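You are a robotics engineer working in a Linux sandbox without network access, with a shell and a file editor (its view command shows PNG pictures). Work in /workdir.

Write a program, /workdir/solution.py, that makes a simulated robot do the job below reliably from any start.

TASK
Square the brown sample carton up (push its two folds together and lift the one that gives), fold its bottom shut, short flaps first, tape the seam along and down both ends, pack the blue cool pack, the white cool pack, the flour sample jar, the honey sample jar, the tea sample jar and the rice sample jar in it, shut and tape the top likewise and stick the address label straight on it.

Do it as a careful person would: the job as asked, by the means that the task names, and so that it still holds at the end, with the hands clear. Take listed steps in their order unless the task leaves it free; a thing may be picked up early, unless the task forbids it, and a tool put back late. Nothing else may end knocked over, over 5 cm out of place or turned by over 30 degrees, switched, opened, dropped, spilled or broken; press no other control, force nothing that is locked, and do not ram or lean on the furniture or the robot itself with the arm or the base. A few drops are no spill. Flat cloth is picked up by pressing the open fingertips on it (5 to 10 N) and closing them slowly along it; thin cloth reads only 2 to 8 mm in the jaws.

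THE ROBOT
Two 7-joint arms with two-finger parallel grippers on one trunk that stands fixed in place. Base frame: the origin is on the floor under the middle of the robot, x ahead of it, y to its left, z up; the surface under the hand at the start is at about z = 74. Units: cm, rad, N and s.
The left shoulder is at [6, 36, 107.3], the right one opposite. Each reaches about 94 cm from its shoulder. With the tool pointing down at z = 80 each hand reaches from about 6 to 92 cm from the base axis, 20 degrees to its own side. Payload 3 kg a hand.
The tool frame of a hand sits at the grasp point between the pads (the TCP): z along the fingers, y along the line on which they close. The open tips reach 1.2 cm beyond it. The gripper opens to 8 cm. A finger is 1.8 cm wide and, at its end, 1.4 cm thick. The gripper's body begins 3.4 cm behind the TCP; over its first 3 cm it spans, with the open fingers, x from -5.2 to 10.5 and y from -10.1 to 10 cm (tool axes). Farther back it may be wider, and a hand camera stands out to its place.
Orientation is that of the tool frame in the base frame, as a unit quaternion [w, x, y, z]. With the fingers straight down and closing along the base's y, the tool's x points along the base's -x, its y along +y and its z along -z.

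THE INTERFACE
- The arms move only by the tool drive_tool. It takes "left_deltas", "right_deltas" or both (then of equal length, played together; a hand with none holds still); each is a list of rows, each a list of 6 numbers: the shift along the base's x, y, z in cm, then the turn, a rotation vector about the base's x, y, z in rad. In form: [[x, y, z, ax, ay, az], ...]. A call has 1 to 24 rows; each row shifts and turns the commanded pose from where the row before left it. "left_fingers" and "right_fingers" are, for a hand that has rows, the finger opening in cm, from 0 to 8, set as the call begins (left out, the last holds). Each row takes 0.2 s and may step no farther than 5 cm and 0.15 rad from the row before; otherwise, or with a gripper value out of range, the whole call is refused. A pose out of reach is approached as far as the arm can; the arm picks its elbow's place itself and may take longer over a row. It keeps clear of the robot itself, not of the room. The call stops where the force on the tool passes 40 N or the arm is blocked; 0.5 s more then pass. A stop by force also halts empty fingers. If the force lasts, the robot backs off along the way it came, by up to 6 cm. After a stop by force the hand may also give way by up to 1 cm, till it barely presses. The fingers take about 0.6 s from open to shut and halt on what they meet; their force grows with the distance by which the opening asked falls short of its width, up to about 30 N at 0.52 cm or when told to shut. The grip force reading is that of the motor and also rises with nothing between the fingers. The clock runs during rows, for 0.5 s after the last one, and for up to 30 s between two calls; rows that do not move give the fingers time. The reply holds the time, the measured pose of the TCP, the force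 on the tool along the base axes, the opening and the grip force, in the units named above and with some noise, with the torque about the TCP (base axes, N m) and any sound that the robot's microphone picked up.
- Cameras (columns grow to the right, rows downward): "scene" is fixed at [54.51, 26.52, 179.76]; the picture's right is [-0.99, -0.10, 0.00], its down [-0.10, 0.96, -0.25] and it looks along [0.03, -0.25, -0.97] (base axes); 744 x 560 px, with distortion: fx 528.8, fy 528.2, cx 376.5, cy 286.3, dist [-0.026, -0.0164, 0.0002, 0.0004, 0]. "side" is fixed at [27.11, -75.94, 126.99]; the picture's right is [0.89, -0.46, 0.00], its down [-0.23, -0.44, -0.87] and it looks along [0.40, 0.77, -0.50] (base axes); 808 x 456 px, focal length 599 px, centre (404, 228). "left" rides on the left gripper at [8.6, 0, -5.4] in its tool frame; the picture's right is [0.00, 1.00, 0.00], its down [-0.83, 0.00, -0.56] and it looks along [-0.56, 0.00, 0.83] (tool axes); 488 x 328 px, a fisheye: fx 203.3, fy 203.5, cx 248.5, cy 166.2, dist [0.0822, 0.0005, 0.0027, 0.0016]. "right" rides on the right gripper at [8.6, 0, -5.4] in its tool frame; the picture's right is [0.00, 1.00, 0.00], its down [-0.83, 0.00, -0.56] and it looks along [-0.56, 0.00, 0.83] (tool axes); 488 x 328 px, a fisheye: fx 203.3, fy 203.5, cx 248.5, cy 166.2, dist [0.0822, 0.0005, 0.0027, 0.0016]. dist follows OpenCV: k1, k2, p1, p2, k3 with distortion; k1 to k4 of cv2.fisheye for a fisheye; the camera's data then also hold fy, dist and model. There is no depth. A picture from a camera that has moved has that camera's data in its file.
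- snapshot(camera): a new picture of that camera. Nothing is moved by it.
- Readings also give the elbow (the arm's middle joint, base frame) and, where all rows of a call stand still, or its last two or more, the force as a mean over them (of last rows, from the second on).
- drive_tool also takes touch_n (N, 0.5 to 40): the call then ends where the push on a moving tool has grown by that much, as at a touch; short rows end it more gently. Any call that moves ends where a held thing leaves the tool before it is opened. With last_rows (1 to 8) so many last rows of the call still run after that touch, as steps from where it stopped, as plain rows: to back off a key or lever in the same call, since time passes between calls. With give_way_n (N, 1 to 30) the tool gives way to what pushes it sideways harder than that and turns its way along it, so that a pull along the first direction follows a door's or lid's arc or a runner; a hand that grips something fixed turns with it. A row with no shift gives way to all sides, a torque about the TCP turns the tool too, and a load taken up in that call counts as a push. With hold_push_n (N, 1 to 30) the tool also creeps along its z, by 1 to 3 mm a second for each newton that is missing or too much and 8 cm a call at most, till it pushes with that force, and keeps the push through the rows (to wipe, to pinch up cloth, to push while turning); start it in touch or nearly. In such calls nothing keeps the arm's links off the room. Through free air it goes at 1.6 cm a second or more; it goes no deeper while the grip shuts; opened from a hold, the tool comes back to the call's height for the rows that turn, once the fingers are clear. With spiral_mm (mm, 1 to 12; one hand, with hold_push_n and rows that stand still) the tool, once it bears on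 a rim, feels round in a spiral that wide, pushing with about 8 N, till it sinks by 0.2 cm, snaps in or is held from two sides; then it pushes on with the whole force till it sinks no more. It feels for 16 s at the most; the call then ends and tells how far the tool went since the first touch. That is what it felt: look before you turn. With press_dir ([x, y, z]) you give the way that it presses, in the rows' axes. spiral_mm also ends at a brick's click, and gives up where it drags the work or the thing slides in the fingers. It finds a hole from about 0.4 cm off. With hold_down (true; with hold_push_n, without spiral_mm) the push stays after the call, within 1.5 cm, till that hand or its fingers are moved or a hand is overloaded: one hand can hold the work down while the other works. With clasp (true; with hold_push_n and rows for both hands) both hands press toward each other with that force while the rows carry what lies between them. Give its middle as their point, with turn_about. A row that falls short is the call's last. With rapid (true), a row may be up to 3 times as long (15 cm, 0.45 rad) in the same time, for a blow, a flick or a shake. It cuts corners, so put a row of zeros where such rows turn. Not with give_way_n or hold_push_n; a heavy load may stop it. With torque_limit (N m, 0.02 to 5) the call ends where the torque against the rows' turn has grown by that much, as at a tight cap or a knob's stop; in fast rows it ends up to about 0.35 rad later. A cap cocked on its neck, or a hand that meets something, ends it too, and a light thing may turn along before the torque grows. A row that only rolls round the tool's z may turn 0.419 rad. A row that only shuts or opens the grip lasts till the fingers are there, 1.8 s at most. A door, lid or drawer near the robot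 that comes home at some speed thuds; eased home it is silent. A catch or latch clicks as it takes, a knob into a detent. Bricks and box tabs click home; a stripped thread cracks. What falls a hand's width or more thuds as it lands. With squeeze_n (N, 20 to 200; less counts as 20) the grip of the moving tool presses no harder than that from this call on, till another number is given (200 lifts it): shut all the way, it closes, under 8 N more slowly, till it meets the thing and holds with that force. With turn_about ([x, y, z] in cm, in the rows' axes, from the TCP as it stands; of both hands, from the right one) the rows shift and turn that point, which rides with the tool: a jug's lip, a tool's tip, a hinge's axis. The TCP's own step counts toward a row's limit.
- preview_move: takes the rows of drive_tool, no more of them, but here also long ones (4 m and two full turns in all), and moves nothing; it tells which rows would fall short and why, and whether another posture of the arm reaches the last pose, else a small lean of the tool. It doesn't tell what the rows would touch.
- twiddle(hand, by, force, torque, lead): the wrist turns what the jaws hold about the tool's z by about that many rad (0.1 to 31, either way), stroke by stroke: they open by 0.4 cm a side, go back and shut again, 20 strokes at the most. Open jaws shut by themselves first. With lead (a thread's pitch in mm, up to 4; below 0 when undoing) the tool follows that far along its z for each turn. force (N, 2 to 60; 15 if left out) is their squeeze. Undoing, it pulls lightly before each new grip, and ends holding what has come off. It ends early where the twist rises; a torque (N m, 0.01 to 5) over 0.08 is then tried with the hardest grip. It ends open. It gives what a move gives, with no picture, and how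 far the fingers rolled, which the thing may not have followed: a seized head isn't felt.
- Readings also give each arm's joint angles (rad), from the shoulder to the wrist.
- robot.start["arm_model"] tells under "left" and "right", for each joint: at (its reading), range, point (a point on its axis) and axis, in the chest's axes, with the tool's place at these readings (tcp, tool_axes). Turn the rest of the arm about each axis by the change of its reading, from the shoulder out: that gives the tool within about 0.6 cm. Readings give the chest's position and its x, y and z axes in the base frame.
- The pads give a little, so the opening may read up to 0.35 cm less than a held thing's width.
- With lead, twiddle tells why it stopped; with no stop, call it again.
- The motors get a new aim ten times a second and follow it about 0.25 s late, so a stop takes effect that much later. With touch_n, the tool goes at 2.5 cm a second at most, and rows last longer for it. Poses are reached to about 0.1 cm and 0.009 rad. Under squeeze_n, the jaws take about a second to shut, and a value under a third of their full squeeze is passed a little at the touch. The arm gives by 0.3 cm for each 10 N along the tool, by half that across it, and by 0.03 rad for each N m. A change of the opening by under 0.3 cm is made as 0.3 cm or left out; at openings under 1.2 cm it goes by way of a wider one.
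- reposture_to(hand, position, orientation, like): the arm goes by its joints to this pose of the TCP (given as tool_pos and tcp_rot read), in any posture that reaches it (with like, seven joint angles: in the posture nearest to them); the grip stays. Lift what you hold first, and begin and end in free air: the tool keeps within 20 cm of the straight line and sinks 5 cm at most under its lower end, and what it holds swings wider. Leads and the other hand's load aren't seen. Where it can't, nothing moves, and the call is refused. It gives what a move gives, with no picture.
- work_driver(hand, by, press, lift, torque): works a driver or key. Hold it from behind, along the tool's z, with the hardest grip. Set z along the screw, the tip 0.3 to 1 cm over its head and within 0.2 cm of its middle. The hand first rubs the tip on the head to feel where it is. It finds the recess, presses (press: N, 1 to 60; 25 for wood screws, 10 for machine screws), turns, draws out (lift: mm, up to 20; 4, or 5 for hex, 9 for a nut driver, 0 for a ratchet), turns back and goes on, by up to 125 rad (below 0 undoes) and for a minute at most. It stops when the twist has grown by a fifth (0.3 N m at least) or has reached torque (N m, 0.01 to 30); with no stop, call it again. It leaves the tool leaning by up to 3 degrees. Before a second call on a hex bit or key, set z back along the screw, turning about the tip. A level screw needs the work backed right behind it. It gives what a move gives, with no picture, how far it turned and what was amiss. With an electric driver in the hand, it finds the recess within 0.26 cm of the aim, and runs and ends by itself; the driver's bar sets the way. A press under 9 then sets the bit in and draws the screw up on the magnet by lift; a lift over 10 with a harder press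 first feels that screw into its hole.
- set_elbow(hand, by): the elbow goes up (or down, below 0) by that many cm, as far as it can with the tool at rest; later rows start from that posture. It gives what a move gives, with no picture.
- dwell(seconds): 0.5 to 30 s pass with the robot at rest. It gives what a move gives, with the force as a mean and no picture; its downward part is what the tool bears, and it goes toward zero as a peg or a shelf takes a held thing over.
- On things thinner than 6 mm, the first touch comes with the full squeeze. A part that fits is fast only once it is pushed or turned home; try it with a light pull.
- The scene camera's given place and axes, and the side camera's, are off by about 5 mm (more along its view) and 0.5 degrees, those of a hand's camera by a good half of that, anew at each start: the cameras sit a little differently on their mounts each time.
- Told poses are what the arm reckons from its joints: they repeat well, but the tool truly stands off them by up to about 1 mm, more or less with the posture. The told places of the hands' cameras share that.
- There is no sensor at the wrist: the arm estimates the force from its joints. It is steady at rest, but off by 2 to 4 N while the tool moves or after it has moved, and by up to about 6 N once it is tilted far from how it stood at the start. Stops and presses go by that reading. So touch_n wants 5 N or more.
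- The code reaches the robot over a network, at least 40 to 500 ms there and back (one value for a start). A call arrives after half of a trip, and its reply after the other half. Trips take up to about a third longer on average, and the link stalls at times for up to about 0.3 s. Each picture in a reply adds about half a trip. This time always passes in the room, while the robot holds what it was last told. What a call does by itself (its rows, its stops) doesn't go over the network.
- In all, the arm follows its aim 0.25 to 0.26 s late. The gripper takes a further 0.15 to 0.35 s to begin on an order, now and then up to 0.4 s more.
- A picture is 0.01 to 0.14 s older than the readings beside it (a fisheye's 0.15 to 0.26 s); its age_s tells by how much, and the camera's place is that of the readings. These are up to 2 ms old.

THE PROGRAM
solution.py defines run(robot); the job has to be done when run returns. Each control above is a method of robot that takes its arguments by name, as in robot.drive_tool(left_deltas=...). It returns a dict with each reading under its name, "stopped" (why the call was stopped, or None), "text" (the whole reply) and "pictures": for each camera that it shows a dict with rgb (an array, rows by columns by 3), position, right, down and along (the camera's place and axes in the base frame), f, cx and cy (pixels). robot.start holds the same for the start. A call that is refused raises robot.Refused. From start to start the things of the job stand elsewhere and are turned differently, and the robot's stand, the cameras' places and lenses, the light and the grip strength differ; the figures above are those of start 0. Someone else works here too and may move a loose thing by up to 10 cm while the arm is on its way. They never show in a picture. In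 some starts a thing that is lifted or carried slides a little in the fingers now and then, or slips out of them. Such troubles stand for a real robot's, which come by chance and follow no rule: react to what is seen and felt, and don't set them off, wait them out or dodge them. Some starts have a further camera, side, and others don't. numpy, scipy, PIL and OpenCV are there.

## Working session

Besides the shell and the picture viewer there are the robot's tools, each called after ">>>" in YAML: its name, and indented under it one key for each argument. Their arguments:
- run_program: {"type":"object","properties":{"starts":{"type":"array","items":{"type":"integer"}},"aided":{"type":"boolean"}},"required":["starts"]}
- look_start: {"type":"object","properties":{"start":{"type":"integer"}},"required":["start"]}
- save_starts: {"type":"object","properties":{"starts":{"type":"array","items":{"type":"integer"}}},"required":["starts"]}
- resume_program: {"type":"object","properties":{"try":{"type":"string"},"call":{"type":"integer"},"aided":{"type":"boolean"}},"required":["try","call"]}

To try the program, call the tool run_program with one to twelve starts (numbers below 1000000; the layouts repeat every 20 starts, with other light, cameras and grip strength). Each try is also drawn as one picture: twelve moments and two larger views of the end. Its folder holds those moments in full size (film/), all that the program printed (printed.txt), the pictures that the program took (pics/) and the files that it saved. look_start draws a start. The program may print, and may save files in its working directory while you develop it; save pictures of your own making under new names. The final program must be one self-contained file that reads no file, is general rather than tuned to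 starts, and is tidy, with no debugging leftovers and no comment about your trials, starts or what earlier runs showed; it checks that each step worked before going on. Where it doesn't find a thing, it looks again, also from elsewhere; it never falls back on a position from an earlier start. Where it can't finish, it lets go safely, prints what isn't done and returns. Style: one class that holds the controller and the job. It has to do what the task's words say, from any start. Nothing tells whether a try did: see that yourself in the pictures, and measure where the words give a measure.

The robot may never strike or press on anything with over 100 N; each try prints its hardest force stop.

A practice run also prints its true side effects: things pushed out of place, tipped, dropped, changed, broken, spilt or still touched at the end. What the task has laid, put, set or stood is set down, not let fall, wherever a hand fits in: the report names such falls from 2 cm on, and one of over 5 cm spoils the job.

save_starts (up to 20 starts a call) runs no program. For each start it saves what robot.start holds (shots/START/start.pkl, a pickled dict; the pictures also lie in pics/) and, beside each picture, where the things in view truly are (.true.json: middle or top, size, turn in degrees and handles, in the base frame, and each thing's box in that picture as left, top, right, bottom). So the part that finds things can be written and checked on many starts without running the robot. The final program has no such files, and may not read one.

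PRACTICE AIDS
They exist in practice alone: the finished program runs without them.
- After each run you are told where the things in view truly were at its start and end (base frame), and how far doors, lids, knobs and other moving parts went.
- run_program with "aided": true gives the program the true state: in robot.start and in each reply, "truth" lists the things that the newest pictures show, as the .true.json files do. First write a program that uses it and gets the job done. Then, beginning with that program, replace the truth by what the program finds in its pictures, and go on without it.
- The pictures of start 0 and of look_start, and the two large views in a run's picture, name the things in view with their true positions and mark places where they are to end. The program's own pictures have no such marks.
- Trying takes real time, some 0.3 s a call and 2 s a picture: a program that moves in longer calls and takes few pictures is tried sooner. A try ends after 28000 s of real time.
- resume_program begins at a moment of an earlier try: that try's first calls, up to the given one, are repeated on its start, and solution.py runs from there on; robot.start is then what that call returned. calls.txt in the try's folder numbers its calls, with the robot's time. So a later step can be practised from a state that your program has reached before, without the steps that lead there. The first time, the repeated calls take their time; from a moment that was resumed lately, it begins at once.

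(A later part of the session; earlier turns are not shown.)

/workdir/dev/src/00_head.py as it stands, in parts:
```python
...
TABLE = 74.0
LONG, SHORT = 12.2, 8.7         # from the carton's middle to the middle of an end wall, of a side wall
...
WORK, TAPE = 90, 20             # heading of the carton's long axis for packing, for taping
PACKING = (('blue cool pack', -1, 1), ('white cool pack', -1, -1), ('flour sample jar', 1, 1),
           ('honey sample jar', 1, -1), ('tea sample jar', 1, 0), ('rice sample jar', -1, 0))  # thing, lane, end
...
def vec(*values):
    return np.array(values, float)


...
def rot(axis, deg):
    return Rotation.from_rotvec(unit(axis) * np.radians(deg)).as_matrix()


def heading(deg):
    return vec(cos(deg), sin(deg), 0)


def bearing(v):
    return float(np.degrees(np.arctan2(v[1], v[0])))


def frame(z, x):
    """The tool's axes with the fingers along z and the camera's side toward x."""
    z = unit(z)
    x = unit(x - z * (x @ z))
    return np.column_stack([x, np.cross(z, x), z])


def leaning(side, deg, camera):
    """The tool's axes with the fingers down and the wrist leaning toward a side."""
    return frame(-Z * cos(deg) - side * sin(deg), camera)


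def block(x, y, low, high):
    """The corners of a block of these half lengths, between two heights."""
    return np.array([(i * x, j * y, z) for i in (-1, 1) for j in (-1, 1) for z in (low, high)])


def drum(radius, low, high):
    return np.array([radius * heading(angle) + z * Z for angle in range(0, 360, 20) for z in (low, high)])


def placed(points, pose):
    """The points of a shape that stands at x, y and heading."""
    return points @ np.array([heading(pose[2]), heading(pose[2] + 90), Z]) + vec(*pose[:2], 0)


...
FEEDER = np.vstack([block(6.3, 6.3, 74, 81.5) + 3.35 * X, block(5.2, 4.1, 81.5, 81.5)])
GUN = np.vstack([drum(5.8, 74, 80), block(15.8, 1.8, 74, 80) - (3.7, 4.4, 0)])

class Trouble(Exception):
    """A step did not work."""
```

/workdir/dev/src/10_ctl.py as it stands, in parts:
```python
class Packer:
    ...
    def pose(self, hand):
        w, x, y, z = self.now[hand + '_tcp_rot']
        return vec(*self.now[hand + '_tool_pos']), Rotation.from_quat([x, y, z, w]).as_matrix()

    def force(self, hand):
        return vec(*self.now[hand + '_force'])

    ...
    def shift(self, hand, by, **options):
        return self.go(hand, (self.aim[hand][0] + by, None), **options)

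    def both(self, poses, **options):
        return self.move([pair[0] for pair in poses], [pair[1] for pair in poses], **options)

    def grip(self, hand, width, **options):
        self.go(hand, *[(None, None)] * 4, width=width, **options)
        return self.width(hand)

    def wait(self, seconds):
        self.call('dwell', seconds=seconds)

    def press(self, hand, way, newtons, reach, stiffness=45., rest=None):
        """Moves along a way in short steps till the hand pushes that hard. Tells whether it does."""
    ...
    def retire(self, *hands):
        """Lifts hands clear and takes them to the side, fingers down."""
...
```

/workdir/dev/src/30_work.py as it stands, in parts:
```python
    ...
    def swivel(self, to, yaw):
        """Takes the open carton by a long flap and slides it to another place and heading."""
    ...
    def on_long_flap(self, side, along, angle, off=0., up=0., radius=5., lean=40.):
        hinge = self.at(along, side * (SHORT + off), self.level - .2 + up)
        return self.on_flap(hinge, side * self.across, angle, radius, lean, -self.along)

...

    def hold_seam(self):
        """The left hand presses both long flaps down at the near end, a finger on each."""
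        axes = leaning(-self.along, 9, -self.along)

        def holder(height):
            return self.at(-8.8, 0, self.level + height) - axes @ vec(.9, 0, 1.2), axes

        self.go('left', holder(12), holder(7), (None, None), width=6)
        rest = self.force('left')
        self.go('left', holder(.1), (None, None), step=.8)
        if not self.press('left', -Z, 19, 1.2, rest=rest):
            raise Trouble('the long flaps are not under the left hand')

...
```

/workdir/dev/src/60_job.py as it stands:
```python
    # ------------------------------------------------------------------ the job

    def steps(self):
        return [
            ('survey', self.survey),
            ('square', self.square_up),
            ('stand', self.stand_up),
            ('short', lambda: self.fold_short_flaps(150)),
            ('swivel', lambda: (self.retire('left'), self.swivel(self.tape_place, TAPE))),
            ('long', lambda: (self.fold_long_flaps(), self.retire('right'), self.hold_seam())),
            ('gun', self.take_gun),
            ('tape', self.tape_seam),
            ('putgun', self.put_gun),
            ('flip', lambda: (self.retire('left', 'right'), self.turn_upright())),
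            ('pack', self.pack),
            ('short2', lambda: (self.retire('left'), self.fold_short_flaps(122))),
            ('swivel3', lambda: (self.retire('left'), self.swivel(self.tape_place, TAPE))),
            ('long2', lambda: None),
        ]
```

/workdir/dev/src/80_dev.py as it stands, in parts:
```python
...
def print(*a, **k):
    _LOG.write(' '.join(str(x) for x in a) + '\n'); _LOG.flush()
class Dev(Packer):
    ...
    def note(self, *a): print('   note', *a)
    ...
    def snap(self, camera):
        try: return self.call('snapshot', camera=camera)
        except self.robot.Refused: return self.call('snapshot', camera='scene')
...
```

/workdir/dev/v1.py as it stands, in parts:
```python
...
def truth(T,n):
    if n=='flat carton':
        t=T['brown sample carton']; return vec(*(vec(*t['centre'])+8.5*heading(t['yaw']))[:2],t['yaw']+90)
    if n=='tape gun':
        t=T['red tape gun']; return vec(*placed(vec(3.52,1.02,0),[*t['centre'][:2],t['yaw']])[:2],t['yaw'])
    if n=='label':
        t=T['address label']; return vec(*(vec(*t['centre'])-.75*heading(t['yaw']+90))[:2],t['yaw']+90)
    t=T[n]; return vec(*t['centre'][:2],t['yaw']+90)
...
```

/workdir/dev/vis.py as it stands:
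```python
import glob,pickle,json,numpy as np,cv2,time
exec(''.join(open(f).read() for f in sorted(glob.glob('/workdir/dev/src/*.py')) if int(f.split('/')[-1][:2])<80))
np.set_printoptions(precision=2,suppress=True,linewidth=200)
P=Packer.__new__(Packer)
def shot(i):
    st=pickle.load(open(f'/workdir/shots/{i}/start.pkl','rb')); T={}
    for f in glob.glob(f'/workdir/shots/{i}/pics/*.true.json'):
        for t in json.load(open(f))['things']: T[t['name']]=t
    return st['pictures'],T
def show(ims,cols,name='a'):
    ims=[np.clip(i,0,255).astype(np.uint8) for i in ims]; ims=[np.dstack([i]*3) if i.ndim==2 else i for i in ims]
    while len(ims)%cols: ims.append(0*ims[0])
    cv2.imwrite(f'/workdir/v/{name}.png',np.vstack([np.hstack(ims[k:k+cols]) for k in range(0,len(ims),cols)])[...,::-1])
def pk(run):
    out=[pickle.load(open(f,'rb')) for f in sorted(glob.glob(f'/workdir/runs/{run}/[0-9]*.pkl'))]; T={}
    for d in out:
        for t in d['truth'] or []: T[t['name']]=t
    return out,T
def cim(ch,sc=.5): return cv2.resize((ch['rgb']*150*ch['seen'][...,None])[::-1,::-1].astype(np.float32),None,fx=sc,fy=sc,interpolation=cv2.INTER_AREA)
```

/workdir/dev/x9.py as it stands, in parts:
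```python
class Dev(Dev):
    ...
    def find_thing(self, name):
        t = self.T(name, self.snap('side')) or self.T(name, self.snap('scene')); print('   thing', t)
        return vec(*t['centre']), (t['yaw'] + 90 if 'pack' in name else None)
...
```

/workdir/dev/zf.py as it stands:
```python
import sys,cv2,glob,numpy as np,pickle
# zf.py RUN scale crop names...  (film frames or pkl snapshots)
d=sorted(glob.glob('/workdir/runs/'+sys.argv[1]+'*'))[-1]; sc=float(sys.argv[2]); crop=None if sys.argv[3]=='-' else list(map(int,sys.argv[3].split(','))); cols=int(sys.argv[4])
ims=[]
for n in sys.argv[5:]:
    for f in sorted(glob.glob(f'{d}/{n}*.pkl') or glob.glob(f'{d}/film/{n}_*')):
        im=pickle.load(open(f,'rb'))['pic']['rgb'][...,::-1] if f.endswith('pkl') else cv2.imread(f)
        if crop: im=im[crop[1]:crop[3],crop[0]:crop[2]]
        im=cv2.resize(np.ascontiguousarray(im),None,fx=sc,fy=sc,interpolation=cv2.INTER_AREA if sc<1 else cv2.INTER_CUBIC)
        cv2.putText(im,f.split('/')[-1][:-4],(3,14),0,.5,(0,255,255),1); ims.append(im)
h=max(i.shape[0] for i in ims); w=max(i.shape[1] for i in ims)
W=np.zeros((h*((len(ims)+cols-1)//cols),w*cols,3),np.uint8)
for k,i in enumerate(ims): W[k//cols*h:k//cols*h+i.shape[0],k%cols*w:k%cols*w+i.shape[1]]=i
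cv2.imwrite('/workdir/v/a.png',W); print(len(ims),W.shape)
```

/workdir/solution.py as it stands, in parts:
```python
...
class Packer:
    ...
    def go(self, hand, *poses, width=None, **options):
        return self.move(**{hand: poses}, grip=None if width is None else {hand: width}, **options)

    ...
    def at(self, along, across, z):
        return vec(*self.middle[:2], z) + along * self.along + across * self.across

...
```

View /workdir/start0/pics/000_scene.png

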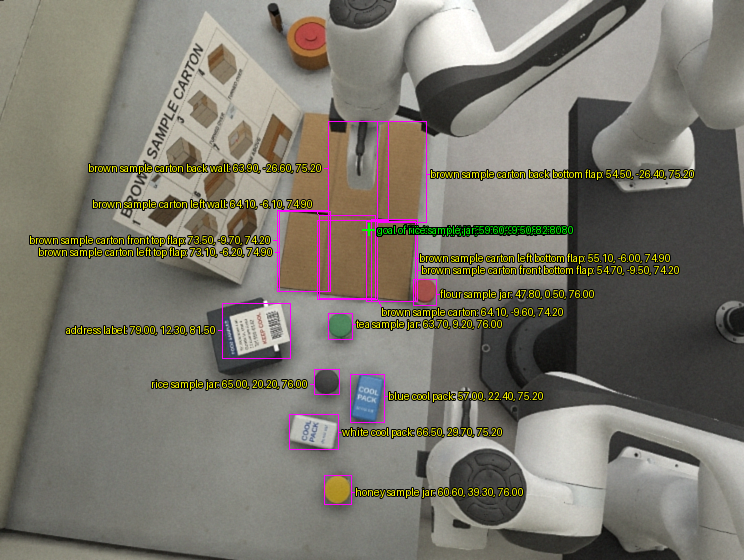

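```bash
cd /workdir/dev; cat > src/40_pack.py <<'EOF'
    # ------------------------------------------------------------------ packing

    def spin_to(self, hand, p, spin, pitch=0.):
        """A path to a place, fingers down and the camera toward a heading, that turns the way the wrist can."""
        p0, axes = self.aim[hand]
        least = -60 if hand == 'left' else 60
        start = (bearing(axes[:, 0]) - least) % 360 + least
        ways = [(part, heading(start + (spin - start) * part)) for part in (1 / 3, 2 / 3, 1)]
        return [(p0 + (p - p0) * part, leaning(way, pitch, way)) for part, way in ways]

    def obstacles(self, but=None):
        """The corners of all that stands on the table."""
        bodies = [placed(BODIES[name], pose) for name, pose in self.places.items() if name not in (but, 'flat carton')]
        if self.middle is not None:
            bodies.append(placed(block(LONG + .5, SHORT + .5, TABLE, 93), vec(*self.middle[:2], self.yaw)))
        return bodies

    @staticmethod
    def clearance(pose, width, bodies):
        """How far the hand stays from these bodies, sideways, on its way down to a pose."""
        fingers = [(x, side * (width / 2 + out), z) for x in (-1, 1) for side in (-1, 1)
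                   for out, z in ((0, 1.2), (1.4, 1.2), (1.9, -1), (2.6, -2.5))]
        points = np.vstack([fingers, PALM]) @ pose[1].T + pose[0]
        least = 9.
        for body in bodies:
            outline = cv2.convexHull(body[:, :2].astype(np.float32))
            for x, y, _ in points[points[:, 2] < body[:, 2].max() + .5]:
                least = min(least, -cv2.pointPolygonTest(outline, (x, y), True))
        return least

    def best_grasp(self, name, spin, pitch):
        """The place, heading of the camera and opening that leave the most room round the hand."""
        x, y, long_way = self.places[name]
        least = bearing(vec(x - 6, y - 36)) - 10
        bodies, options = self.obstacles(but=name), []
        for way in np.arange(least, least + 290, 7.5) if 'jar' in name else long_way + np.arange(-360, 541, 180):
            p = vec(x, y, 77.8) if 'jar' in name else vec(x, y, 76.1) + .9 * heading(way)
            for width in (7.4, 6.4) if least <= way <= least + 295 else ():
                room = self.clearance((p, leaning(heading(way), pitch, heading(way))), width, bodies)
                options.append((min(room, 1.6) + .3 * (width - 7.4) - abs(way - spin) / 900, p, way, width))
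        return max(options, key=lambda option: option[0])

    def pick(self, name, spin, pitch):
        """Takes a jar or a pack with the left hand and lifts it above the flaps."""
        self.find_thing(name)
        room, p, way, width = self.best_grasp(name, spin, pitch)
        self.note('grasp', room, p, way, width)
        self.go('left', (vec(*self.aim['left'][0][:2], 101), None),
                *self.spin_to('left', vec(*p[:2], 101), way, pitch), width=width)
        self.go('left', (p + 6 * Z, None))
        self.go('left', (p, None), step=1.5)
        self.note('width', self.grip('left', 0))
        self.shift('left', 3 * Z, step=1.5)
        self.go('left', (vec(*p[:2], 100), None))
        del self.places[name]

    def stow(self, name, lane, spot, shove):
        """Sets a thing down at a spot in a lane of the carton, and shoves it on till its rim stands at shove.

        The hand only just fits in. It leans away from the robot, which keeps the wrist off the flaps.
        """
        spin, pitch = self.yaw - 90 * lane, 6 * lane
        self.pick(name, spin, pitch)
        width, low = self.width('left'), 78.75 if 'jar' in name else 77.3

        def inside(along, z, entering=False):
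            lateral = (3.7 if lane > 0 else -2.4) - .7 * lane * entering
            lean = rot(self.across, np.interp(along, [1.8, 2.5], [0, -10]))
            return self.at(along, lateral, z), lean @ leaning(heading(spin), pitch, heading(spin))

        self.go('left', *self.spin_to('left', inside(0, 100, True)[0], spin, pitch), step=3, turn=.12)
        self.go('left', inside(0, 85, True), inside(0, 83), inside(spot, low + 2), step=2)
        self.go('left', inside(spot, low), step=.7)
        self.grip('left', width + 1.1)
        if shove:
            behind = -1.75 if shove > 0 else 2.5
            self.go('left', inside(spot, 81.5), step=2)
            self.go('left', inside(0, 81.5), inside(behind, 81.5), (None, None), width=0, step=1)
            self.go('left', inside(behind, min(low, 78.1)), step=1)
            opening = float(np.clip(2 * (abs(shove) - 2.6), 0, 8))
            self.go('left', inside(shove - np.sign(shove) * (opening / 2 + 1.4), min(low, 78.1)), step=.5)
            if opening:
                self.grip('left', opening)
            self.go('left', inside(0, min(low, 78.1)), (None, None), width=max(opening - 1.5, 0))
            spot = 0
        self.go('left', inside(spot, 82), inside(0, 83), inside(0, 86, True), inside(0, 100, True), step=3)

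    def pack(self):
        self.retire('left')
        self.swivel(self.work_place, WORK)
        self.retire('right')
        for name, *spot in PACKING:
            self.stow(name, *spot)

EOF
python3 - <<'EOF'
import re
p='/workdir/dev/src/00_head.py'; s=open(p).read()
a=s.index("PACKING = "); b=s.index("TINTS = ")
s=s[:a]+'''PACKING = (  # thing, lane, where along the carton it is set down, where its rim is then shoved to
    ('blue cool pack', -1, 2.5, 6.7), ('white cool pack', -1, -1.75, -6.7), ('flour sample jar', 1, 2.5, 7.15),
    ('honey sample jar', 1, 2.5, 2.5), ('tea sample jar', 1, -1.7, 0), ('rice sample jar', -1, 0, 0))
'''+s[b:]
s=s.replace('''

class Trouble''','''BODIES = {'label': FEEDER, 'tape gun': GUN,
          **{name: drum(2.4, 74, 78.1) if 'jar' in name else block(4.25, 2.5, 74, 76.4) for name, *_ in PACKING}}
PALM = np.array([(x, y, -3.4) for x in (-2.2, 2.2) for y in np.linspace(-10.1, 10.1, 9)]  # the hand's underside
                + [(x, y, -4.7) for x in (-5.2, 5, 7.7, 10.5) for y in (-1.8, 1.8)])


class Trouble''')
open(p,'w').write(s)
EOF
cat > v3.py <<'EOF'
exec(open('v1.py').read().split("if __name__")[0])
for i in range(20):
    _,T=shot(i)
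    P.places={n:truth(T,n) for n in BODIES if n!='tape gun' and (n in T or n=='label' and 'address label' in T)}
    P.middle,P.yaw=vec(55,-20,74),90
    out=f'{i} '
    for n,lane,*_ in PACKING:
        if n not in P.places: out+=' | missing'; continue
        r,p,w,wd=P.best_grasp(n,90-90*lane,6*lane); out+=f' | {r:.1f} s{w:.0f} w{wd} ({p[0]:.0f},{p[1]:.0f})'; del P.places[n]
    print(out, P.places.get('label'))
EOF
python3 v3.py
```

```text
0  | 0.1 s264 w6.4 (57,22) | 1.2 s174 w6.4 (66,30) | 1.5 s70 w7.4 (48,0) | 1.6 s1 w7.4 (61,39) | 1.5 s55 w7.4 (64,9) | 1.6 s178 w7.4 (65,20) [78.3  12.02 22.  ]
1  | 1.6 s192 w7.4 (36,25) | -0.7 s16 w7.4 (63,28) | 1.6 s3 w7.4 (38,10) | 1.4 s155 w7.4 (50,10) | 1.6 s20 w7.4 (47,18) | 1.6 s180 w7.4 (50,38) [62.26 12.2  -8.  ]
2  | 1.5 s244 w7.4 (50,21) | 1.5 s64 w7.4 (69,33) | 1.6 s4 w7.4 (44,13) | 1.6 s-2 w7.4 (52,37) | 1.3 s252 w7.4 (79,5) | 1.6 s177 w7.4 (61,13) [74.25 18.29  1.  ]
3  | 1.5 s172 w7.4 (37,27) | 1.3 s163 w7.4 (56,30) | 1.6 s-41 w7.4 (42,7) | 1.6 s-3 w7.4 (42,15) | 1.4 s170 w7.4 (51,10) | 1.6 s178 w7.4 (37,36) [60.75 14.27 -5.  ]
4  | 1.6 s152 w7.4 (44,26) | 1.5 s122 w7.4 (58,40) | 1.6 s-2 w7.4 (44,8) | 1.6 s-2 w7.4 (42,41) | 1.6 s-25 w7.4 (55,16) | 1.6 s135 w7.4 (57,25) [69.35 21.79  1.  ]
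5  | 1.5 s244 w7.4 (43,28) | 1.5 s232 w7.4 (59,38) | 1.6 s0 w7.4 (44,10) | 1.5 s79 w7.4 (73,26) | 1.6 s-17 w7.4 (52,10) | 1.2 s-23 w7.4 (60,24) [67.05 15.6   0.  ]
6  | 1.5 s122 w7.4 (53,33) | 0.1 s167 w6.4 (35,30) | 1.6 s2 w7.4 (29,3) | 1.5 s-10 w7.4 (45,6) | 1.6 s-3 w7.4 (29,12) | 1.6 s180 w7.4 (33,22) [55.55 14.73 -2.  ]
7  | 1.6 s183 w7.4 (53,27) | 1.5 s243 w7.4 (67,31) | 1.6 s3 w7.4 (52,7) | 1.5 s125 w7.4 (63,21) | 1.6 s3 w7.4 (48,34) | 1.5 s87 w7.4 (74,7) [76.25 16.5   0.  ]
8  | 1.5 s125 w7.4 (47,18) | 1.0 s-4 w6.4 (57,32) | 1.5 s62 w7.4 (71,33) | 1.4 s138 w7.4 (59,20) | 1.6 s0 w7.4 (47,32) | 1.6 s183 w7.4 (53,40) [70.82 16.18 25.  ]
9  | 1.6 s150 w7.4 (45,36) | 1.5 s226 w7.4 (57,36) | 1.6 s-4 w7.4 (48,10) | 1.6 s33 w7.4 (45,18) | 1.6 s-22 w7.4 (57,10) | 1.6 s179 w7.4 (45,26) [71.25 16.5   0.  ]
10  | 0.9 s152 w7.4 (41,33) | 1.5 s111 w7.4 (57,39) | 1.6 s2 w7.4 (38,15) | 1.6 s1 w7.4 (41,24) | 1.6 s-3 w7.4 (38,3) | 0.6 s-1 w7.4 (58,23) [66.25 21.5   0.  ]
11  | 1.5 s120 w7.4 (45,41) | -2.5 s25 w7.4 (63,35) | 1.6 s2 w7.4 (35,4) | 1.6 s3 w7.4 (39,16) | 1.6 s-10 w7.4 (48,12) | 1.6 s181 w7.4 (50,21) [62.75 20.37  2.  ]
12  | 1.6 s148 w7.4 (50,22) | -0.3 s182 w7.4 (67,32) | 1.6 s-1 w7.4 (51,12) | 1.6 s3 w7.4 (56,34) | 1.4 s181 w7.4 (62,8) | 1.4 s1 w7.4 (62,25) [71.25 16.5   0.  ]
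13  | 1.5 s109 w7.4 (36,38) | 1.6 s137 w7.4 (48,32) | 1.6 s0 w7.4 (45,16) | 1.6 s-2 w7.4 (35,14) | 1.4 s197 w7.4 (54,20) | 1.6 s179 w7.4 (36,25) [62.7  23.42 22.  ]
14  | 1.6 s200 w7.4 (36,25) | 1.6 s142 w7.4 (57,36) | 1.6 s-2 w7.4 (35,7) | 1.6 s29 w7.4 (52,25) | 1.6 s1 w7.4 (45,17) | 1.6 s184 w7.4 (42,40) [ 66.96  21.69 -31.  ]
15  | 1.6 s182 w7.4 (55,13) | 1.0 s163 w7.4 (76,39) | 1.5 s63 w7.4 (62,34) | 1.6 s-1 w7.4 (53,31) | 1.6 s-3 w7.4 (53,42) | 1.4 s18 w7.4 (61,26) [73.   20.02 22.  ]
16  | 1.6 s183 w7.4 (43,32) | -4.3 s27 w7.4 (69,34) | 1.6 s-2 w7.4 (39,23) | 1.6 s-4 w7.4 (50,41) | 1.6 s6 w7.4 (54,31) | 0.6 s-3 w7.4 (58,21) [66.25 21.5   0.  ]
17  | 1.5 s246 w7.4 (50,30) | 1.5 s123 w7.4 (65,28) | 1.6 s3 w7.4 (52,8) | 1.6 s1 w7.4 (56,19) | 1.4 s165 w7.4 (66,14) | 1.6 s184 w7.4 (60,42) [75.95 14.87  2.  ]
18  | 1.6 s190 w7.4 (55,45) | -4.2 s20 w7.4 (67,39) | 1.6 s2 w7.4 (40,44) | 1.6 s2 w7.4 (41,30) | 1.6 s28 w7.4 (52,30) | 1.6 s180 w7.4 (41,18) [66.25 26.5   0.  ]
19  | 1.6 s177 w7.4 (52,36) | -3.6 s82 w7.4 (50,13) | -1.3 s249 w7.4 (67,6) | 1.6 s-2 w7.4 (37,12) | 1.5 s93 w7.4 (60,27) | 1.6 s177 w7.4 (40,36) [61.25 16.5   0.  ]
```

```bash
cd /workdir/dev; python3 - <<'EOF'
p='/workdir/dev/src/00_head.py'; s=open(p).read()
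s=s.replace("+ [(x, y, -4.7) for x in (-5.2, 5, 7.7, 10.5) for y in (-1.8, 1.8)])","+ [(x, y, z) for x, z in ((-5.2, -4.5), (7.7, -4.9), (10.5, -4.9)) for y in (-1.8, 1.8)])")
open(p,'w').write(s)
p='/workdir/dev/src/40_pack.py'; s=open(p).read()
a=s.index("    @staticmethod\n    def clearance"); b=s.index("    def stow")
s=s[:a]+'''    @staticmethod
    def room(points, bodies):
        """How far points stay, sideways, from the bodies that reach up to them."""
        least = 9.
        for body in bodies:
            outline = cv2.convexHull(body[:, :2].astype(np.float32))
            for x, y, _ in points[points[:, 2] < body[:, 2].max() + .5]:
                least = min(least, -cv2.pointPolygonTest(outline, (x, y), True))
        return least

    @staticmethod
    def underside(p, axes, width):
        """Points on the fingers and on the underside of the hand."""
        fingers = [(x, side * (width / 2 + out), z) for x in (-1, 1) for side in (-1, 1)
                   for out, z in ((0, 1.2), (1.4, 1.2), (1.9, -1), (2.6, -2.5))]
        return np.vstack([fingers, PALM]) @ axes.T + p

    @staticmethod
    def spins(x, y):
        """The headings of the camera that the left wrist allows over a place."""
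        return bearing(vec(x - 6, y - 36)) + np.arange(-10, 286, 5.)

    def best_grasp(self, name, place, spin, pitch):
        """The grasp with the most room round the hand: its merit, its place, the camera's heading and the opening."""
        x, y, long_way = place
        ways, bodies, options = self.spins(x, y), self.obstacles(but=name), []
        if 'pack' in name:
            ways = [way for way in long_way + np.arange(-360, 541, 180) if ways[0] <= way <= ways[-1]]
        for way in ways:
            p = vec(x, y, 77.8) if 'jar' in name else vec(x, y, 76.1) + .9 * heading(way)
            for width in (7.4, 6.4):
                room = self.room(self.underside(p, leaning(heading(way), pitch, heading(way)), width), bodies)
                options.append((min(room, 1.6) + .3 * (width - 7.4) - abs(way - spin) / 900, p, way, width))
        return max(options, key=lambda option: option[0])

    def best_drag(self, name, spin, pitch):
        """The shift of a pack, and the camera's heading for it, that makes the most room for a grasp."""
        place, bodies, options = self.places[name], self.obstacles(but=name), []
        outline = placed(vec(*[(x, y, TABLE) for x in np.linspace(-4.25, 4.25, 5) for y in (-2.5, 0, 2.5)]), place)
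        hands = {way: self.underside(vec(*place[:2], 77.6), frame(-Z, heading(way)), 1.5)
                 for way in self.spins(*place[:2])[::3]}
        for shift in (length * heading(angle) for length in (2, 4, 6, 8) for angle in range(0, 360, 20)):
            x, y, _ = place + shift
            if self.edge + 4 < x < 80 and y < 49:
                free = {way: min(self.room(hand + part * shift, bodies) for part in (0, .5, 1))
                        for way, hand in hands.items()}
                way = max(free, key=free.get)
                room = min(free[way], *(self.room(outline + part * shift, bodies) + 1 for part in (.5, 1)),
                           self.best_grasp(name, place + shift, spin, pitch)[0])
                options.append((room - np.linalg.norm(shift) / 40, shift, way))
        return max(options, key=lambda option: option[0])

    def drag(self, hand, top, shift, width):
        """Slides a flat thing along the table under the fingertips."""
        self.go(hand, (top + 8 * Z, None), (top + 2 * Z, None), (None, None), width=width)
        rest = self.force(hand)
        self.go(hand, (top + 1.4 * Z, None), (None, None), step=.5)
        if not self.press(hand, -Z, 10, 1, rest=rest):
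            raise Trouble('there is nothing to slide under the fingers')
        self.shift(hand, shift, step=.8)
        self.shift(hand, 8 * Z, step=2)

    def hover(self, p, spin, pitch, width):
        """Takes the left hand over a place, clear of the carton's flaps."""
        self.go('left', (vec(*self.aim['left'][0][:2], max(self.aim['left'][0][2], 101)), None),
                *self.spin_to('left', vec(*p[:2], 101), spin, pitch), width=width)

    def pick(self, name, spin, pitch):
        """Takes a jar or a pack with the left hand and lifts it above the flaps."""
        self.find_thing(name)
        room, p, way, width = self.best_grasp(name, self.places[name], spin, pitch)
        self.note('grasp', room, p, way, width)
        if room < .7 and 'pack' in name:
            more, shift, way = self.best_drag(name, spin, pitch)
            self.note('drag', more, shift, way)
            self.hover(self.places[name], way, 0, 1.5)
            self.drag('left', vec(*self.places[name][:2], 76.4), shift, 1.5)
            self.find_thing(name)
            room, p, way, width = self.best_grasp(name, self.places[name], spin, pitch)
        self.hover(p, way, pitch, width)
        self.go('left', (p + 6 * Z, None))
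        self.go('left', (p, None), step=1.5)
        self.note('width', self.grip('left', 0))
        self.shift('left', 3 * Z, step=1.5)
        self.go('left', (vec(*p[:2], 100), None))
        del self.places[name]

'''+s[b:]
s=s.replace("        self.pick(name, spin, pitch)\n","        self.pick(name, spin, min(pitch, 0))\n")
open(p,'w').write(s)
EOF
cat > v3.py <<'EOF'
exec(open('v1.py').read().split("if __name__")[0])
P.edge=25
for i in range(20):
    _,T=shot(i)
    P.places={n:truth(T,n) for n in BODIES if n!='tape gun' and (n in T or n=='label' and 'address label' in T)}
    P.middle,P.yaw=vec(55,-20,74),90
    out=f'{i} '
    for n,lane,*_ in PACKING:
        r,p,w,wd=P.best_grasp(n,P.places[n],90-90*lane,min(0,6*lane))
        if r<1: 
            out+=f' | {n[:5]} {r:.1f} s{w:.0f} w{wd} ({p[0]:.0f},{p[1]:.0f})'
            if 'pack' in n: t=time.time(); m,s,w=P.best_drag(n,180,-6); out+=f' -> {m:.1f} {s[:2]} {w:.0f} {time.time()-t:.1f}s'
        del P.places[n]
    print(out)
EOF
python3 v3.py
```

```text
0  | blue  0.1 s264 w6.4 (57,22) -> 1.5 [-1.53  1.29] -10 1.0s
1  | white -0.7 s16 w7.4 (63,28) -> 1.5 [3.06 2.57] 87 0.8s
2 
3 
4 
5 
6  | white 0.1 s167 w6.4 (35,30) -> 1.5 [1.53 1.29] 68 0.8s
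7 
8  | white 1.0 s-4 w6.4 (57,32) -> 1.5 [2. 0.] 135 0.9s
9 
10  | blue  0.9 s152 w7.4 (41,33) -> 1.5 [1.53 1.29] 89 0.9s | rice  0.5 s1 w7.4 (58,23)
11  | white -2.5 s25 w7.4 (63,35) -> 1.4 [3.  5.2] 93 0.8s
12  | white -0.3 s182 w7.4 (67,32) -> 1.5 [0.35 1.97] 77 0.9s
13 
14 
15 
16  | white -4.3 s27 w7.4 (69,34) -> 1.4 [4.   6.93] 92 0.8s | rice  0.7 s-1 w7.4 (58,21)
17 
18  | white -4.2 s20 w7.4 (67,39) -> 1.4 [4.   6.93] 98 0.8s
19  | white -3.6 s82 w7.4 (50,13) -> 1.3 [-3.  -5.2] 7 0.8s
```

```bash
cd /workdir/dev; python3 - <<'EOF'
p='/workdir/dev/src/30_work.py'; s=open(p).read()
a=s.index("    def hold_seam")
s=s[:a]+'''    def fold_top_flaps(self):
        """The contents keep the short flaps from being bent far, so the right hand holds them down for the near flap."""
        axes = leaning(-self.across, 14, self.across)

        def holder(across, height):
            return self.at(0, across, self.level + height) - axes @ vec(0, 0, 1.2), axes

        def folder(side, angle, off=0., up=0.):
            return self.on_long_flap(side, -7.5 * (side > 0), angle, off, up, np.interp(angle, [20, 75], [6.8, 5]))

        self.both([(folder(1, 0, 7, 14), holder(-1.2, 16)), (folder(1, 0, 5), holder(-1.2, 5))],
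                  grip={'left': 8, 'right': 8})
        self.go('right', holder(-2.2, 3.3), holder(-2.2, -.6), step=1)
        self.go('left', folder(1, 0, 1.5), *[folder(1, angle) for angle in np.linspace(0, 94, 19)], step=1.2)
        self.go('right', holder(-1.6, 3), holder(-1.6, 12), folder(-1, 0, 5, 12), folder(-1, 0, 5), folder(-1, 0, 1.5))
        self.go('right', *[folder(-1, angle) for angle in np.linspace(0, 94, 19)], step=1.2)
        self.wait(3)
        self.both([[folder(side, *pose) for side in (1, -1)] for pose in ((70,), (50,), (45, 2, 2), (45, 8, 10))], step=2)

'''+s[a:]
open(p,'w').write(s)
p='/workdir/dev/src/60_job.py'; s=open(p).read()
s=s.replace("""            ('long2', lambda: None),
""","""            ('long2', lambda: (self.fold_top_flaps(), self.retire('right'), self.hold_seam())),
            ('gun2', self.take_gun),
            ('tape2', self.tape_seam),
            ('putgun2', self.put_gun),
            ('label', lambda: self.retire('left', 'right')),
""")
open(p,'w').write(s)
EOF
cat > x9.py <<'EOF'
class Dev(Dev):
    def find_gun(self):
        t = self.T('tape gun', self.snap('right')) or {'centre': [60.9, -52.1], 'yaw': 10}
        u = heading(t['yaw']); v = np.cross(Z, u)
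        return vec(*t['centre'][:2], 76.9) - 9.28 * u - 1.81 * v, u
    def find_thing(self, name):
        if not hasattr(self, 'places'): self.places = {}
        self.edge = 30
        for cam in ('side', 'scene'):
            for t in self.snap(cam)['truth']:
                if t['name'] in BODIES and t['centre'][1] > -5: self.places[t['name']] = vec(*t['centre'][:2], t['yaw'] + 90)
                if t['name'] == 'address label': self.places['label'] = vec(*(vec(*t['centre'])-.75*heading(t['yaw']+90))[:2],t['yaw']+90)
    def inside(self):
        r = self.snap('left')
        for t in r['truth']:
            if 'jar' in t['name'] or 'pack' in t['name'] or 'inside' in t['name']:
                d = vec(*t.get('centre', t.get('top'))) - self.at(0, 0, 0)
                if abs(d @ self.along) < 14 and abs(d @ self.across) < 10: print('     ', t['name'], np.round([d @ self.along, d @ self.across, d[2]], 1), t.get('yaw'), t.get('tilt'))
    def stow(self, name, *a):
        super().stow(name, *a)
        if name[0] in 'whr': self.inside()
EOF
./b from=035:pack until=swivel3 check=short2,swivel3 x=x9.py
```

```text
resume 035_start9 call 148
```

>>> resume_program:
  try: "035_start9"
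  call: 148
  aided: true

```text
start 9: the program ran to its end; ended at 529 s after 130 calls; force stops 0; side effects: none; picture: runs/039_start9/film.png
truly, at the start (base frame, cm): brown sample carton middle [59.0, -8.5, 74.2], turned -90.0 degrees; blue cool pack middle [45.9, 35.7, 75.2], turned -120.0 degrees; brown sample carton inside top [54.5, -8.5, 82.8], turned -90.0 degrees; white cool pack middle [57.3, 36.7, 75.2], turned -44.0 degrees; flour sample jar middle [48.5, 10.0, 76.0], turned -102.0 degrees; honey sample jar middle [44.9, 18.2, 76.0], turned 13.0 degrees; tea sample jar middle [57.0, 10.0, 76.0], turned -75.0 degrees; rice sample jar middle [44.9, 26.5, 76.0], turned 106.0 degrees; address label middle [72.0, 16.5, 81.5], turned -90.0 degrees; brown sample carton left bottom flap middle [50.0, -5.0, 74.9], turned to 0.0 degrees (shut 90.0, open 0.0); brown sample carton front bottom flap middle [49.6, -8.5, 74.2], turned to 0.0 degrees (shut 90.0, open 0.0); brown sample carton left wall middle [59.0, -5.0, 74.9], turned to 2.0 degrees (shut 90.0, open 0.0); brown sample carton back bottom flap middle [49.6, -25.5, 75.2], turned to 0.0 degrees (shut 90.0, open 0.0); brown sample carton left top flap middle [68.0, -5.0, 74.9], turned to 0.0 degrees (shut 90.0, open 0.0); brown sample carton back wall middle [59.0, -25.5, 75.2], turned to 178.0 degrees (shut 90.0, open 0.0); brown sample carton front top flap middle [68.4, -8.5, 74.2], turned to 0.0 degrees (shut 90.0, open 0.0)
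truly, at the end (base frame, cm): brown sample carton middle [53.7, -9.1, 79.2], turned 20.0 degrees; blue cool pack middle [66.7, -17.1, 75.9], turned -163.0 degrees; brown sample carton inside top [56.7, -17.2, 74.8], turned 20.0 degrees; white cool pack middle [49.3, -23.2, 75.9], turned -157.0 degrees; flour sample jar middle [64.4, -9.9, 76.8], turned -169.0 degrees; honey sample jar middle [60.0, -11.6, 76.8], turned -21.0 degrees; tea sample jar middle [54.2, -13.9, 76.4], turned -131.0 degrees; rice sample jar middle [57.6, -19.2, 76.4], turned 34.0 degrees; address label middle [72.0, 16.5, 81.5], turned -90.0 degrees; brown sample carton back top flap middle [60.1, -25.2, 88.6], turned to 0.2 degrees (shut 90.0, open 0.0); brown sample carton right top flap middle [64.5, -14.4, 85.2], turned to 72.7 degrees (shut 90.0, open 0.0); brown sample carton left top flap middle [49.3, -19.9, 85.3], turned to 70.6 degrees (shut 90.0, open 0.0); brown sample carton front top flap middle [53.7, -9.1, 88.6], turned to -0.1 degrees (shut 90.0, open 0.0); brown sample carton back wall middle [60.1, -25.2, 79.2], turned to 91.5 degrees (shut 90.0, open 0.0); brown sample carton right wall middle [68.3, -12.9, 79.2], turned to 88.5 degrees (shut 90.0, open 0.0); brown sample carton left wall middle [45.5, -21.4, 79.2], turned to 88.5 degrees (shut 90.0, open 0.0)
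truly, parts that move: brown sample carton left bottom flap turns from 90 (shut) to 0 (open) degrees: 0 at the start, 0 to 89.9 on the way, 89.7 at the end; brown sample carton front bottom flap turns from 90 (shut) to 0 (open) degrees: 0 at the start, 0 to 90.2 on the way, 90.1 at the end; brown sample carton left wall turns from 90 (shut) to 0 (open) degrees: 2 at the start, 2 to 88.5 on the way, 88.5 at the end; brown sample carton back bottom flap turns from 90 (shut) to 0 (open) degrees: 0 at the start, 0 to 90 on the way, 90 at the end; brown sample carton left top flap turns from 90 (shut) to 0 (open) degrees: 0 at the start, -1.5 to 117.7 on the way, 70.6 at the end; brown sample carton back wall turns from 90 (shut) to 0 (open) degrees: 178 at the start, 91.5 to 178 on the way, 91.5 at the end; brown sample carton front top flap turns from 90 (shut) to 0 (open) degrees: 0 at the start, -0.1 to 0.1 on the way, -0.1 at the end; brown sample carton back top flap turns from 90 (shut) to 0 (open) degrees: 0.8 at the start, -1.5 to 0.8 on the way, 0.2 at the end
```

```bash
cd /workdir/dev; ./lgs
```

```text
/workdir/runs/039_start9/
== pack at call 148 qL [-0.3  0.3  0.9  2.2  2.1  0.7  0.5] qR [-0.   0.7 -0.2  1.4  1.2  2.   0.8]
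   note grasp 1.5666666666666667 [45.12 36.15 76.1 ] 150.0 7.4
   note width 4.95
   note grasp 1.548888888888889 [56.67 36.05 76.1 ] 226.0 7.4
   note width 4.98
      blue cool pack [ 9.2 -3.4 75.9] -93.0 0
      brown sample carton inside [-0.3 -0.1 74.8] 90.0 None
      white cool pack [-9.3 -3.2 75.9] -87.0 0
   note grasp 1.5983813073804942 [48.5 10.  77.8] -1.4568233575552512 7.4
   note width 4.52
   note grasp 1.5615688300287571 [44.9 18.2 77.8] -34.58805297411877 7.4
[219] 409s pack L[44.8,18.0,101.0] F[-1,-1,3] w7.4 !q7:-3.47 C[45.3,-17.2,79.2]y90t90
   note width 4.52
[224] 416s pack L[44.8,18.1,99.9] F[-1,-1,1] w4.5 !q7:-3.47 C[45.3,-17.2,79.2]y90t90
      blue cool pack [ 9.3 -3.3 75.9] -93.0 0
      brown sample carton inside [-0.1 -0.  74.8] 90.0 None
      white cool pack [-9.2 -3.1 75.9] -87.0 0
      flour sample jar [ 9.6  4.3 76.8] -99.0 0
      honey sample jar [ 4.9  4.2 76.8] 49.0 0
   note grasp 1.5988137489245862 [56.9 11.1 77.8] -1.0676259678724769 7.4
   note width 4.52
   note grasp 1.5985821260230488 [44.9 26.5 77.8] 181.27608657925614 7.4
   note width 4.52
      blue cool pack [ 9.3 -3.4 75.9] -93.0 0
      brown sample carton inside [-0.1 -0.  74.8] 90.0 None
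      white cool pack [-9.1 -3.2 75.9] -87.0 0
      flour sample jar [ 9.6  4.2 76.8] -99.0 0
      honey sample jar [ 4.9  4.1 76.8] 49.0 0
      tea sample jar [-1.4  3.9 76.4] -61.0 0
      rice sample jar [-0.1 -2.3 76.4] 104.0 0
== short2 at call 263 qL [ 0.5  0.7  0.4  1.2 -0.2  1.3  0.9] qR [ 0.1 -0.5 -0.2  2.5 -0.1  1.2  0. ]
   box believed [ 54. -17.] 90.0 true [54.1, -17.4, 74.8] 90.0
== swivel3 at call 269 qL [ 0.3  0.2  0.2  2.1  0.8  0.7 -0.1] qR [ 0.2  0.1 -0.4  2.2  0.7  1.1 -0.6]
[272] 520s swivel3 R[62.8,-17.0,91.1] F[0,-1,-1] w5.0 C[45.5,-17.5,79.2]y90t90 lt=71 rt=73
[273] 522s swivel3 R[62.8,-17.0,91.1] F[1,-2,-2] w0.3 C[45.4,-17.4,79.2]y90t90 lt=71 rt=73
[274] 526s swivel3 R[60.0,-25.3,91.1] F[-1,-2,-1] w0.3 C[53.6,-9.1,79.2]y21t90 lt=71 rt=73
[275] 528s swivel3 R[60.0,-25.2,91.1] F[0,-1,-1] w5.0 C[53.7,-9.1,79.2]y20t90 lt=71 rt=73
[276] 529s swivel3 R[60.0,-25.2,100.5] F[0,-1,-1] w5.0 C[53.7,-9.1,79.2]y20t90 lt=71 rt=73
   box believed [ 57. -17.] 20.0 true [56.7, -17.2, 74.8] 20.0
```

```bash
cd /workdir/dev; ./b from=039:swivel3 check=long2,tape2 x=x9.py
```

```text
resume 039_start9 call 269
```

>>> resume_program:
  try: "039_start9"
  call: 269
  aided: true

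```text
start 9: the program ran to its end; ended at 539 s after 12 calls; force stops 1, the hardest at 40 N; side effects: out carton front top is still touched; picture: runs/040_start9/film.png
truly, at the start (base frame, cm): brown sample carton middle [59.0, -8.5, 74.2], turned -90.0 degrees; blue cool pack middle [45.9, 35.7, 75.2], turned -120.0 degrees; brown sample carton inside top [54.5, -8.5, 82.8], turned -90.0 degrees; white cool pack middle [57.3, 36.7, 75.2], turned -44.0 degrees; flour sample jar middle [48.5, 10.0, 76.0], turned -102.0 degrees; honey sample jar middle [44.9, 18.2, 76.0], turned 13.0 degrees; tea sample jar middle [57.0, 10.0, 76.0], turned -75.0 degrees; rice sample jar middle [44.9, 26.5, 76.0], turned 106.0 degrees; address label middle [72.0, 16.5, 81.5], turned -90.0 degrees; brown sample carton left bottom flap middle [50.0, -5.0, 74.9], turned to 0.0 degrees (shut 90.0, open 0.0); brown sample carton front bottom flap middle [49.6, -8.5, 74.2], turned to 0.0 degrees (shut 90.0, open 0.0); brown sample carton left wall middle [59.0, -5.0, 74.9], turned to 2.0 degrees (shut 90.0, open 0.0); brown sample carton back bottom flap middle [49.6, -25.5, 75.2], turned to 0.0 degrees (shut 90.0, open 0.0); brown sample carton left top flap middle [68.0, -5.0, 74.9], turned to 0.0 degrees (shut 90.0, open 0.0); brown sample carton back wall middle [59.0, -25.5, 75.2], turned to 178.0 degrees (shut 90.0, open 0.0); brown sample carton front top flap middle [68.4, -8.5, 74.2], turned to 0.0 degrees (shut 90.0, open 0.0)
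truly, at the end (base frame, cm): brown sample carton middle [54.1, -10.7, 79.2], turned 25.0 degrees; flour sample jar middle [64.9, -10.8, 76.8], turned -166.0 degrees; honey sample jar middle [60.5, -12.7, 76.8], turned -19.0 degrees; rice sample jar middle [58.8, -20.5, 76.4], turned 36.0 degrees; address label middle [72.0, 16.5, 81.5], turned -90.0 degrees; brown sample carton front top flap middle [55.6, -14.0, 86.6], turned to 57.6 degrees (shut 90.0, open 0.0); brown sample carton back top flap middle [61.9, -26.4, 88.6], turned to -1.3 degrees (shut 90.0, open 0.0); brown sample carton left top flap middle [50.8, -21.8, 84.0], turned to 88.7 degrees (shut 90.0, open 0.0); brown sample carton right top flap middle [65.1, -15.3, 84.1], turned to 87.0 degrees (shut 90.0, open 0.0); brown sample carton back wall middle [61.8, -26.3, 79.2], turned to 91.5 degrees (shut 90.0, open 0.0); brown sample carton left wall middle [46.9, -23.7, 79.2], turned to 88.5 degrees (shut 90.0, open 0.0); brown sample carton left bottom flap middle [50.8, -21.8, 74.5], turned to 89.7 degrees (shut 90.0, open 0.0); brown sample carton back bottom flap middle [60.0, -22.4, 74.2], turned to 90.0 degrees (shut 90.0, open 0.0); brown sample carton right wall middle [69.0, -13.4, 79.2], turned to 88.5 degrees (shut 90.0, open 0.0); red tape gun middle [61.0, -52.2, 76.9], turned 10.0 degrees; leaflet middle [97.9, -19.0, 87.3], turned -90.0 degrees
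truly, parts that move: brown sample carton left bottom flap turns from 90 (shut) to 0 (open) degrees: 0 at the start, 0 to 89.9 on the way, 89.7 at the end; brown sample carton front bottom flap turns from 90 (shut) to 0 (open) degrees: 0 at the start, 0 to 90.2 on the way, 90 at the end; brown sample carton left wall turns from 90 (shut) to 0 (open) degrees: 2 at the start, 2 to 88.5 on the way, 88.5 at the end; brown sample carton back bottom flap turns from 90 (shut) to 0 (open) degrees: 0 at the start, 0 to 90 on the way, 90 at the end; brown sample carton left top flap turns from 90 (shut) to 0 (open) degrees: 0 at the start, -1.1 to 118.6 on the way, 88.7 at the end; brown sample carton back wall turns from 90 (shut) to 0 (open) degrees: 178 at the start, 91.5 to 178 on the way, 91.5 at the end; brown sample carton front top flap turns from 90 (shut) to 0 (open) degrees: 0 at the start, -0.3 to 83.3 on the way, 57.6 at the end; brown sample carton back top flap turns from 90 (shut) to 0 (open) degrees: 0.8 at the start, -6.8 to 0.8 on the way, -1.3 at the end
```

```bash
cd /workdir/dev; ./lg 190 1 100 | sed 's/ tape2//; s/ long2//'
```

```text
/workdir/runs/040_start9/
== swivel3 at call 269 qL [ 0.3  0.2  0.2  2.1  0.8  0.7 -0.1] qR [ 0.2  0.1 -0.4  2.2  0.7  1.1 -0.6]
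[270] 512s swivel3 L[45.2,38.0,109.8] F[-1,-1,2] w8.0 C[45.5,-17.2,79.2]y90t90 kb=90 lt=71 lw=88 rt=72
[271] 516s swivel3 R[62.7,-17.0,100.5] F[1,-2,0] w5.0 C[45.5,-17.2,79.2]y90t90 kb=90 lt=71 lw=88 rt=72
[272] 517s swivel3 R[62.8,-17.1,91.1] F[2,-1,-1] w5.0 C[45.5,-17.2,79.2]y90t90 kb=90 lt=71 lw=88 rt=72
[273] 519s swivel3 R[62.8,-17.1,91.1] F[2,0,-1] w0.3 C[45.4,-17.2,79.2]y90t90 kb=90 lt=71 lw=88 rt=72
[274] 523s swivel3 R[60.1,-25.2,91.1] F[0,-1,-1] w0.3 C[53.7,-9.0,79.3]y21t90 kb=90 lt=71 lw=88 rt=72
[275] 526s swivel3 R[60.0,-25.2,91.1] F[1,-2,-1] w5.0 C[53.7,-9.0,79.2]y20t90 kb=90 lt=71 lw=88 rt=72
[276] 527s swivel3 R[60.0,-25.2,100.4] F[1,0,-2] w5.0 C[53.7,-9.0,79.2]y20t90 kb=90 lt=71 lw=88 rt=72
== at call 276 qL [-0.1 -0.5  0.   2.5  0.   1.1 -0.1] qR [ 0.6  0.1 -0.4  2.1  0.   0.9 -0.2]
[277] 530s L[43.7,-1.9,88.8] F[-1,-1,3] w8.0 R[57.5,-18.5,90.8] F[0,-1,-2] w8.0 C[53.7,-9.0,79.2]y20t90 kb=90 lt=71 lw=88 rt=72
[278] 532s R[57.9,-19.4,85.3] F[0,1,4] w8.0 C[53.7,-9.0,79.2]y20t90 fb=90 kb=90 kt=-7 lt=92 rb=90 rt=92
[279] 537s L[47.6,-12.3,83.2] F[4,-3,18] w8.0 C[54.0,-10.4,79.2]y24t90 fb=90 ft=83 kb=90 lt=93 lw=88 rt=92 | the left forearm leant on something,up to 8 N
[280] 538s R[57.7,-19.2,88.6] F[0,-2,0] w8.0 C[54.1,-10.7,79.2]y25t90 fb=90 ft=57 kb=90 lt=89 lw=88 rt=87 | the right forearm leant on something,up to 5 N | stopped in row 3 (left hand
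TROUBLE stopped in row 3 (left hand): the force on the tool passed its limit at 40 N (the readings are from after the stop); the commanded pose is now the measured one
```

```bash
cd /workdir/dev; grep -n "^\[279\]\|^\[280\]" ../runs/040_start9/log.txt; ls ../runs/040_start9/film; python3 zf.py 040 1 - 1 '*_end'
```

```text
12:[279] 537s long2 L[47.6,-12.3,83.2] F[4,-3,18] w8.0 C[54.0,-10.4,79.2]y24t90 fb=90 ft=83 kb=90 lt=93 lw=88 rt=92 | the left forearm leant on something,up to 8 N
13:[280] 538s long2 R[57.7,-19.2,88.6] F[0,-2,0] w8.0 C[54.1,-10.7,79.2]y25t90 fb=90 ft=57 kb=90 lt=89 lw=88 rt=87 | the right forearm leant on something,up to 5 N | stopped in row 3 (left hand): the force on the tool passed its limit at 40 N (the readings are from after the stop); the commanded pose is now the measured one
00_278s.png
01_294s.png
02_326s.png
03_344s.png
04_363s.png
05_384s.png
06_426s.png
07_450s.png
08_476s.png
09_505s.png
10_537s.png
11_539s.png
1 (456, 808, 3)
```

View /workdir/v/a.png

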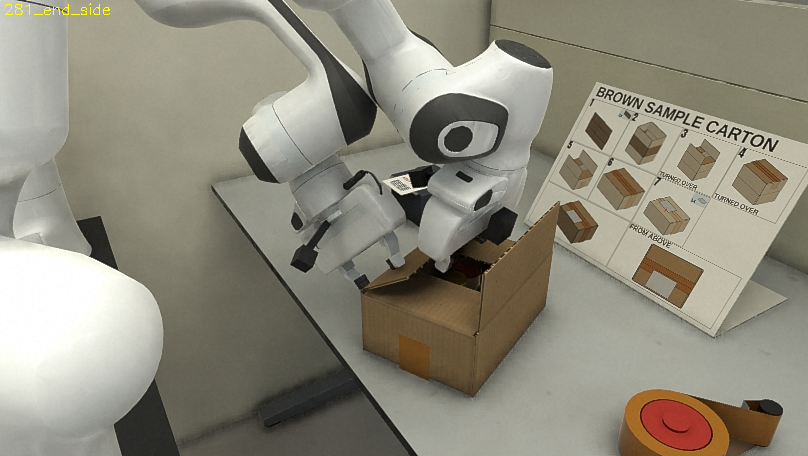

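```bash
cd /workdir/dev; python3 zf.py 040 1 - 1 10 
```

```text
1 (400, 640, 3)
```

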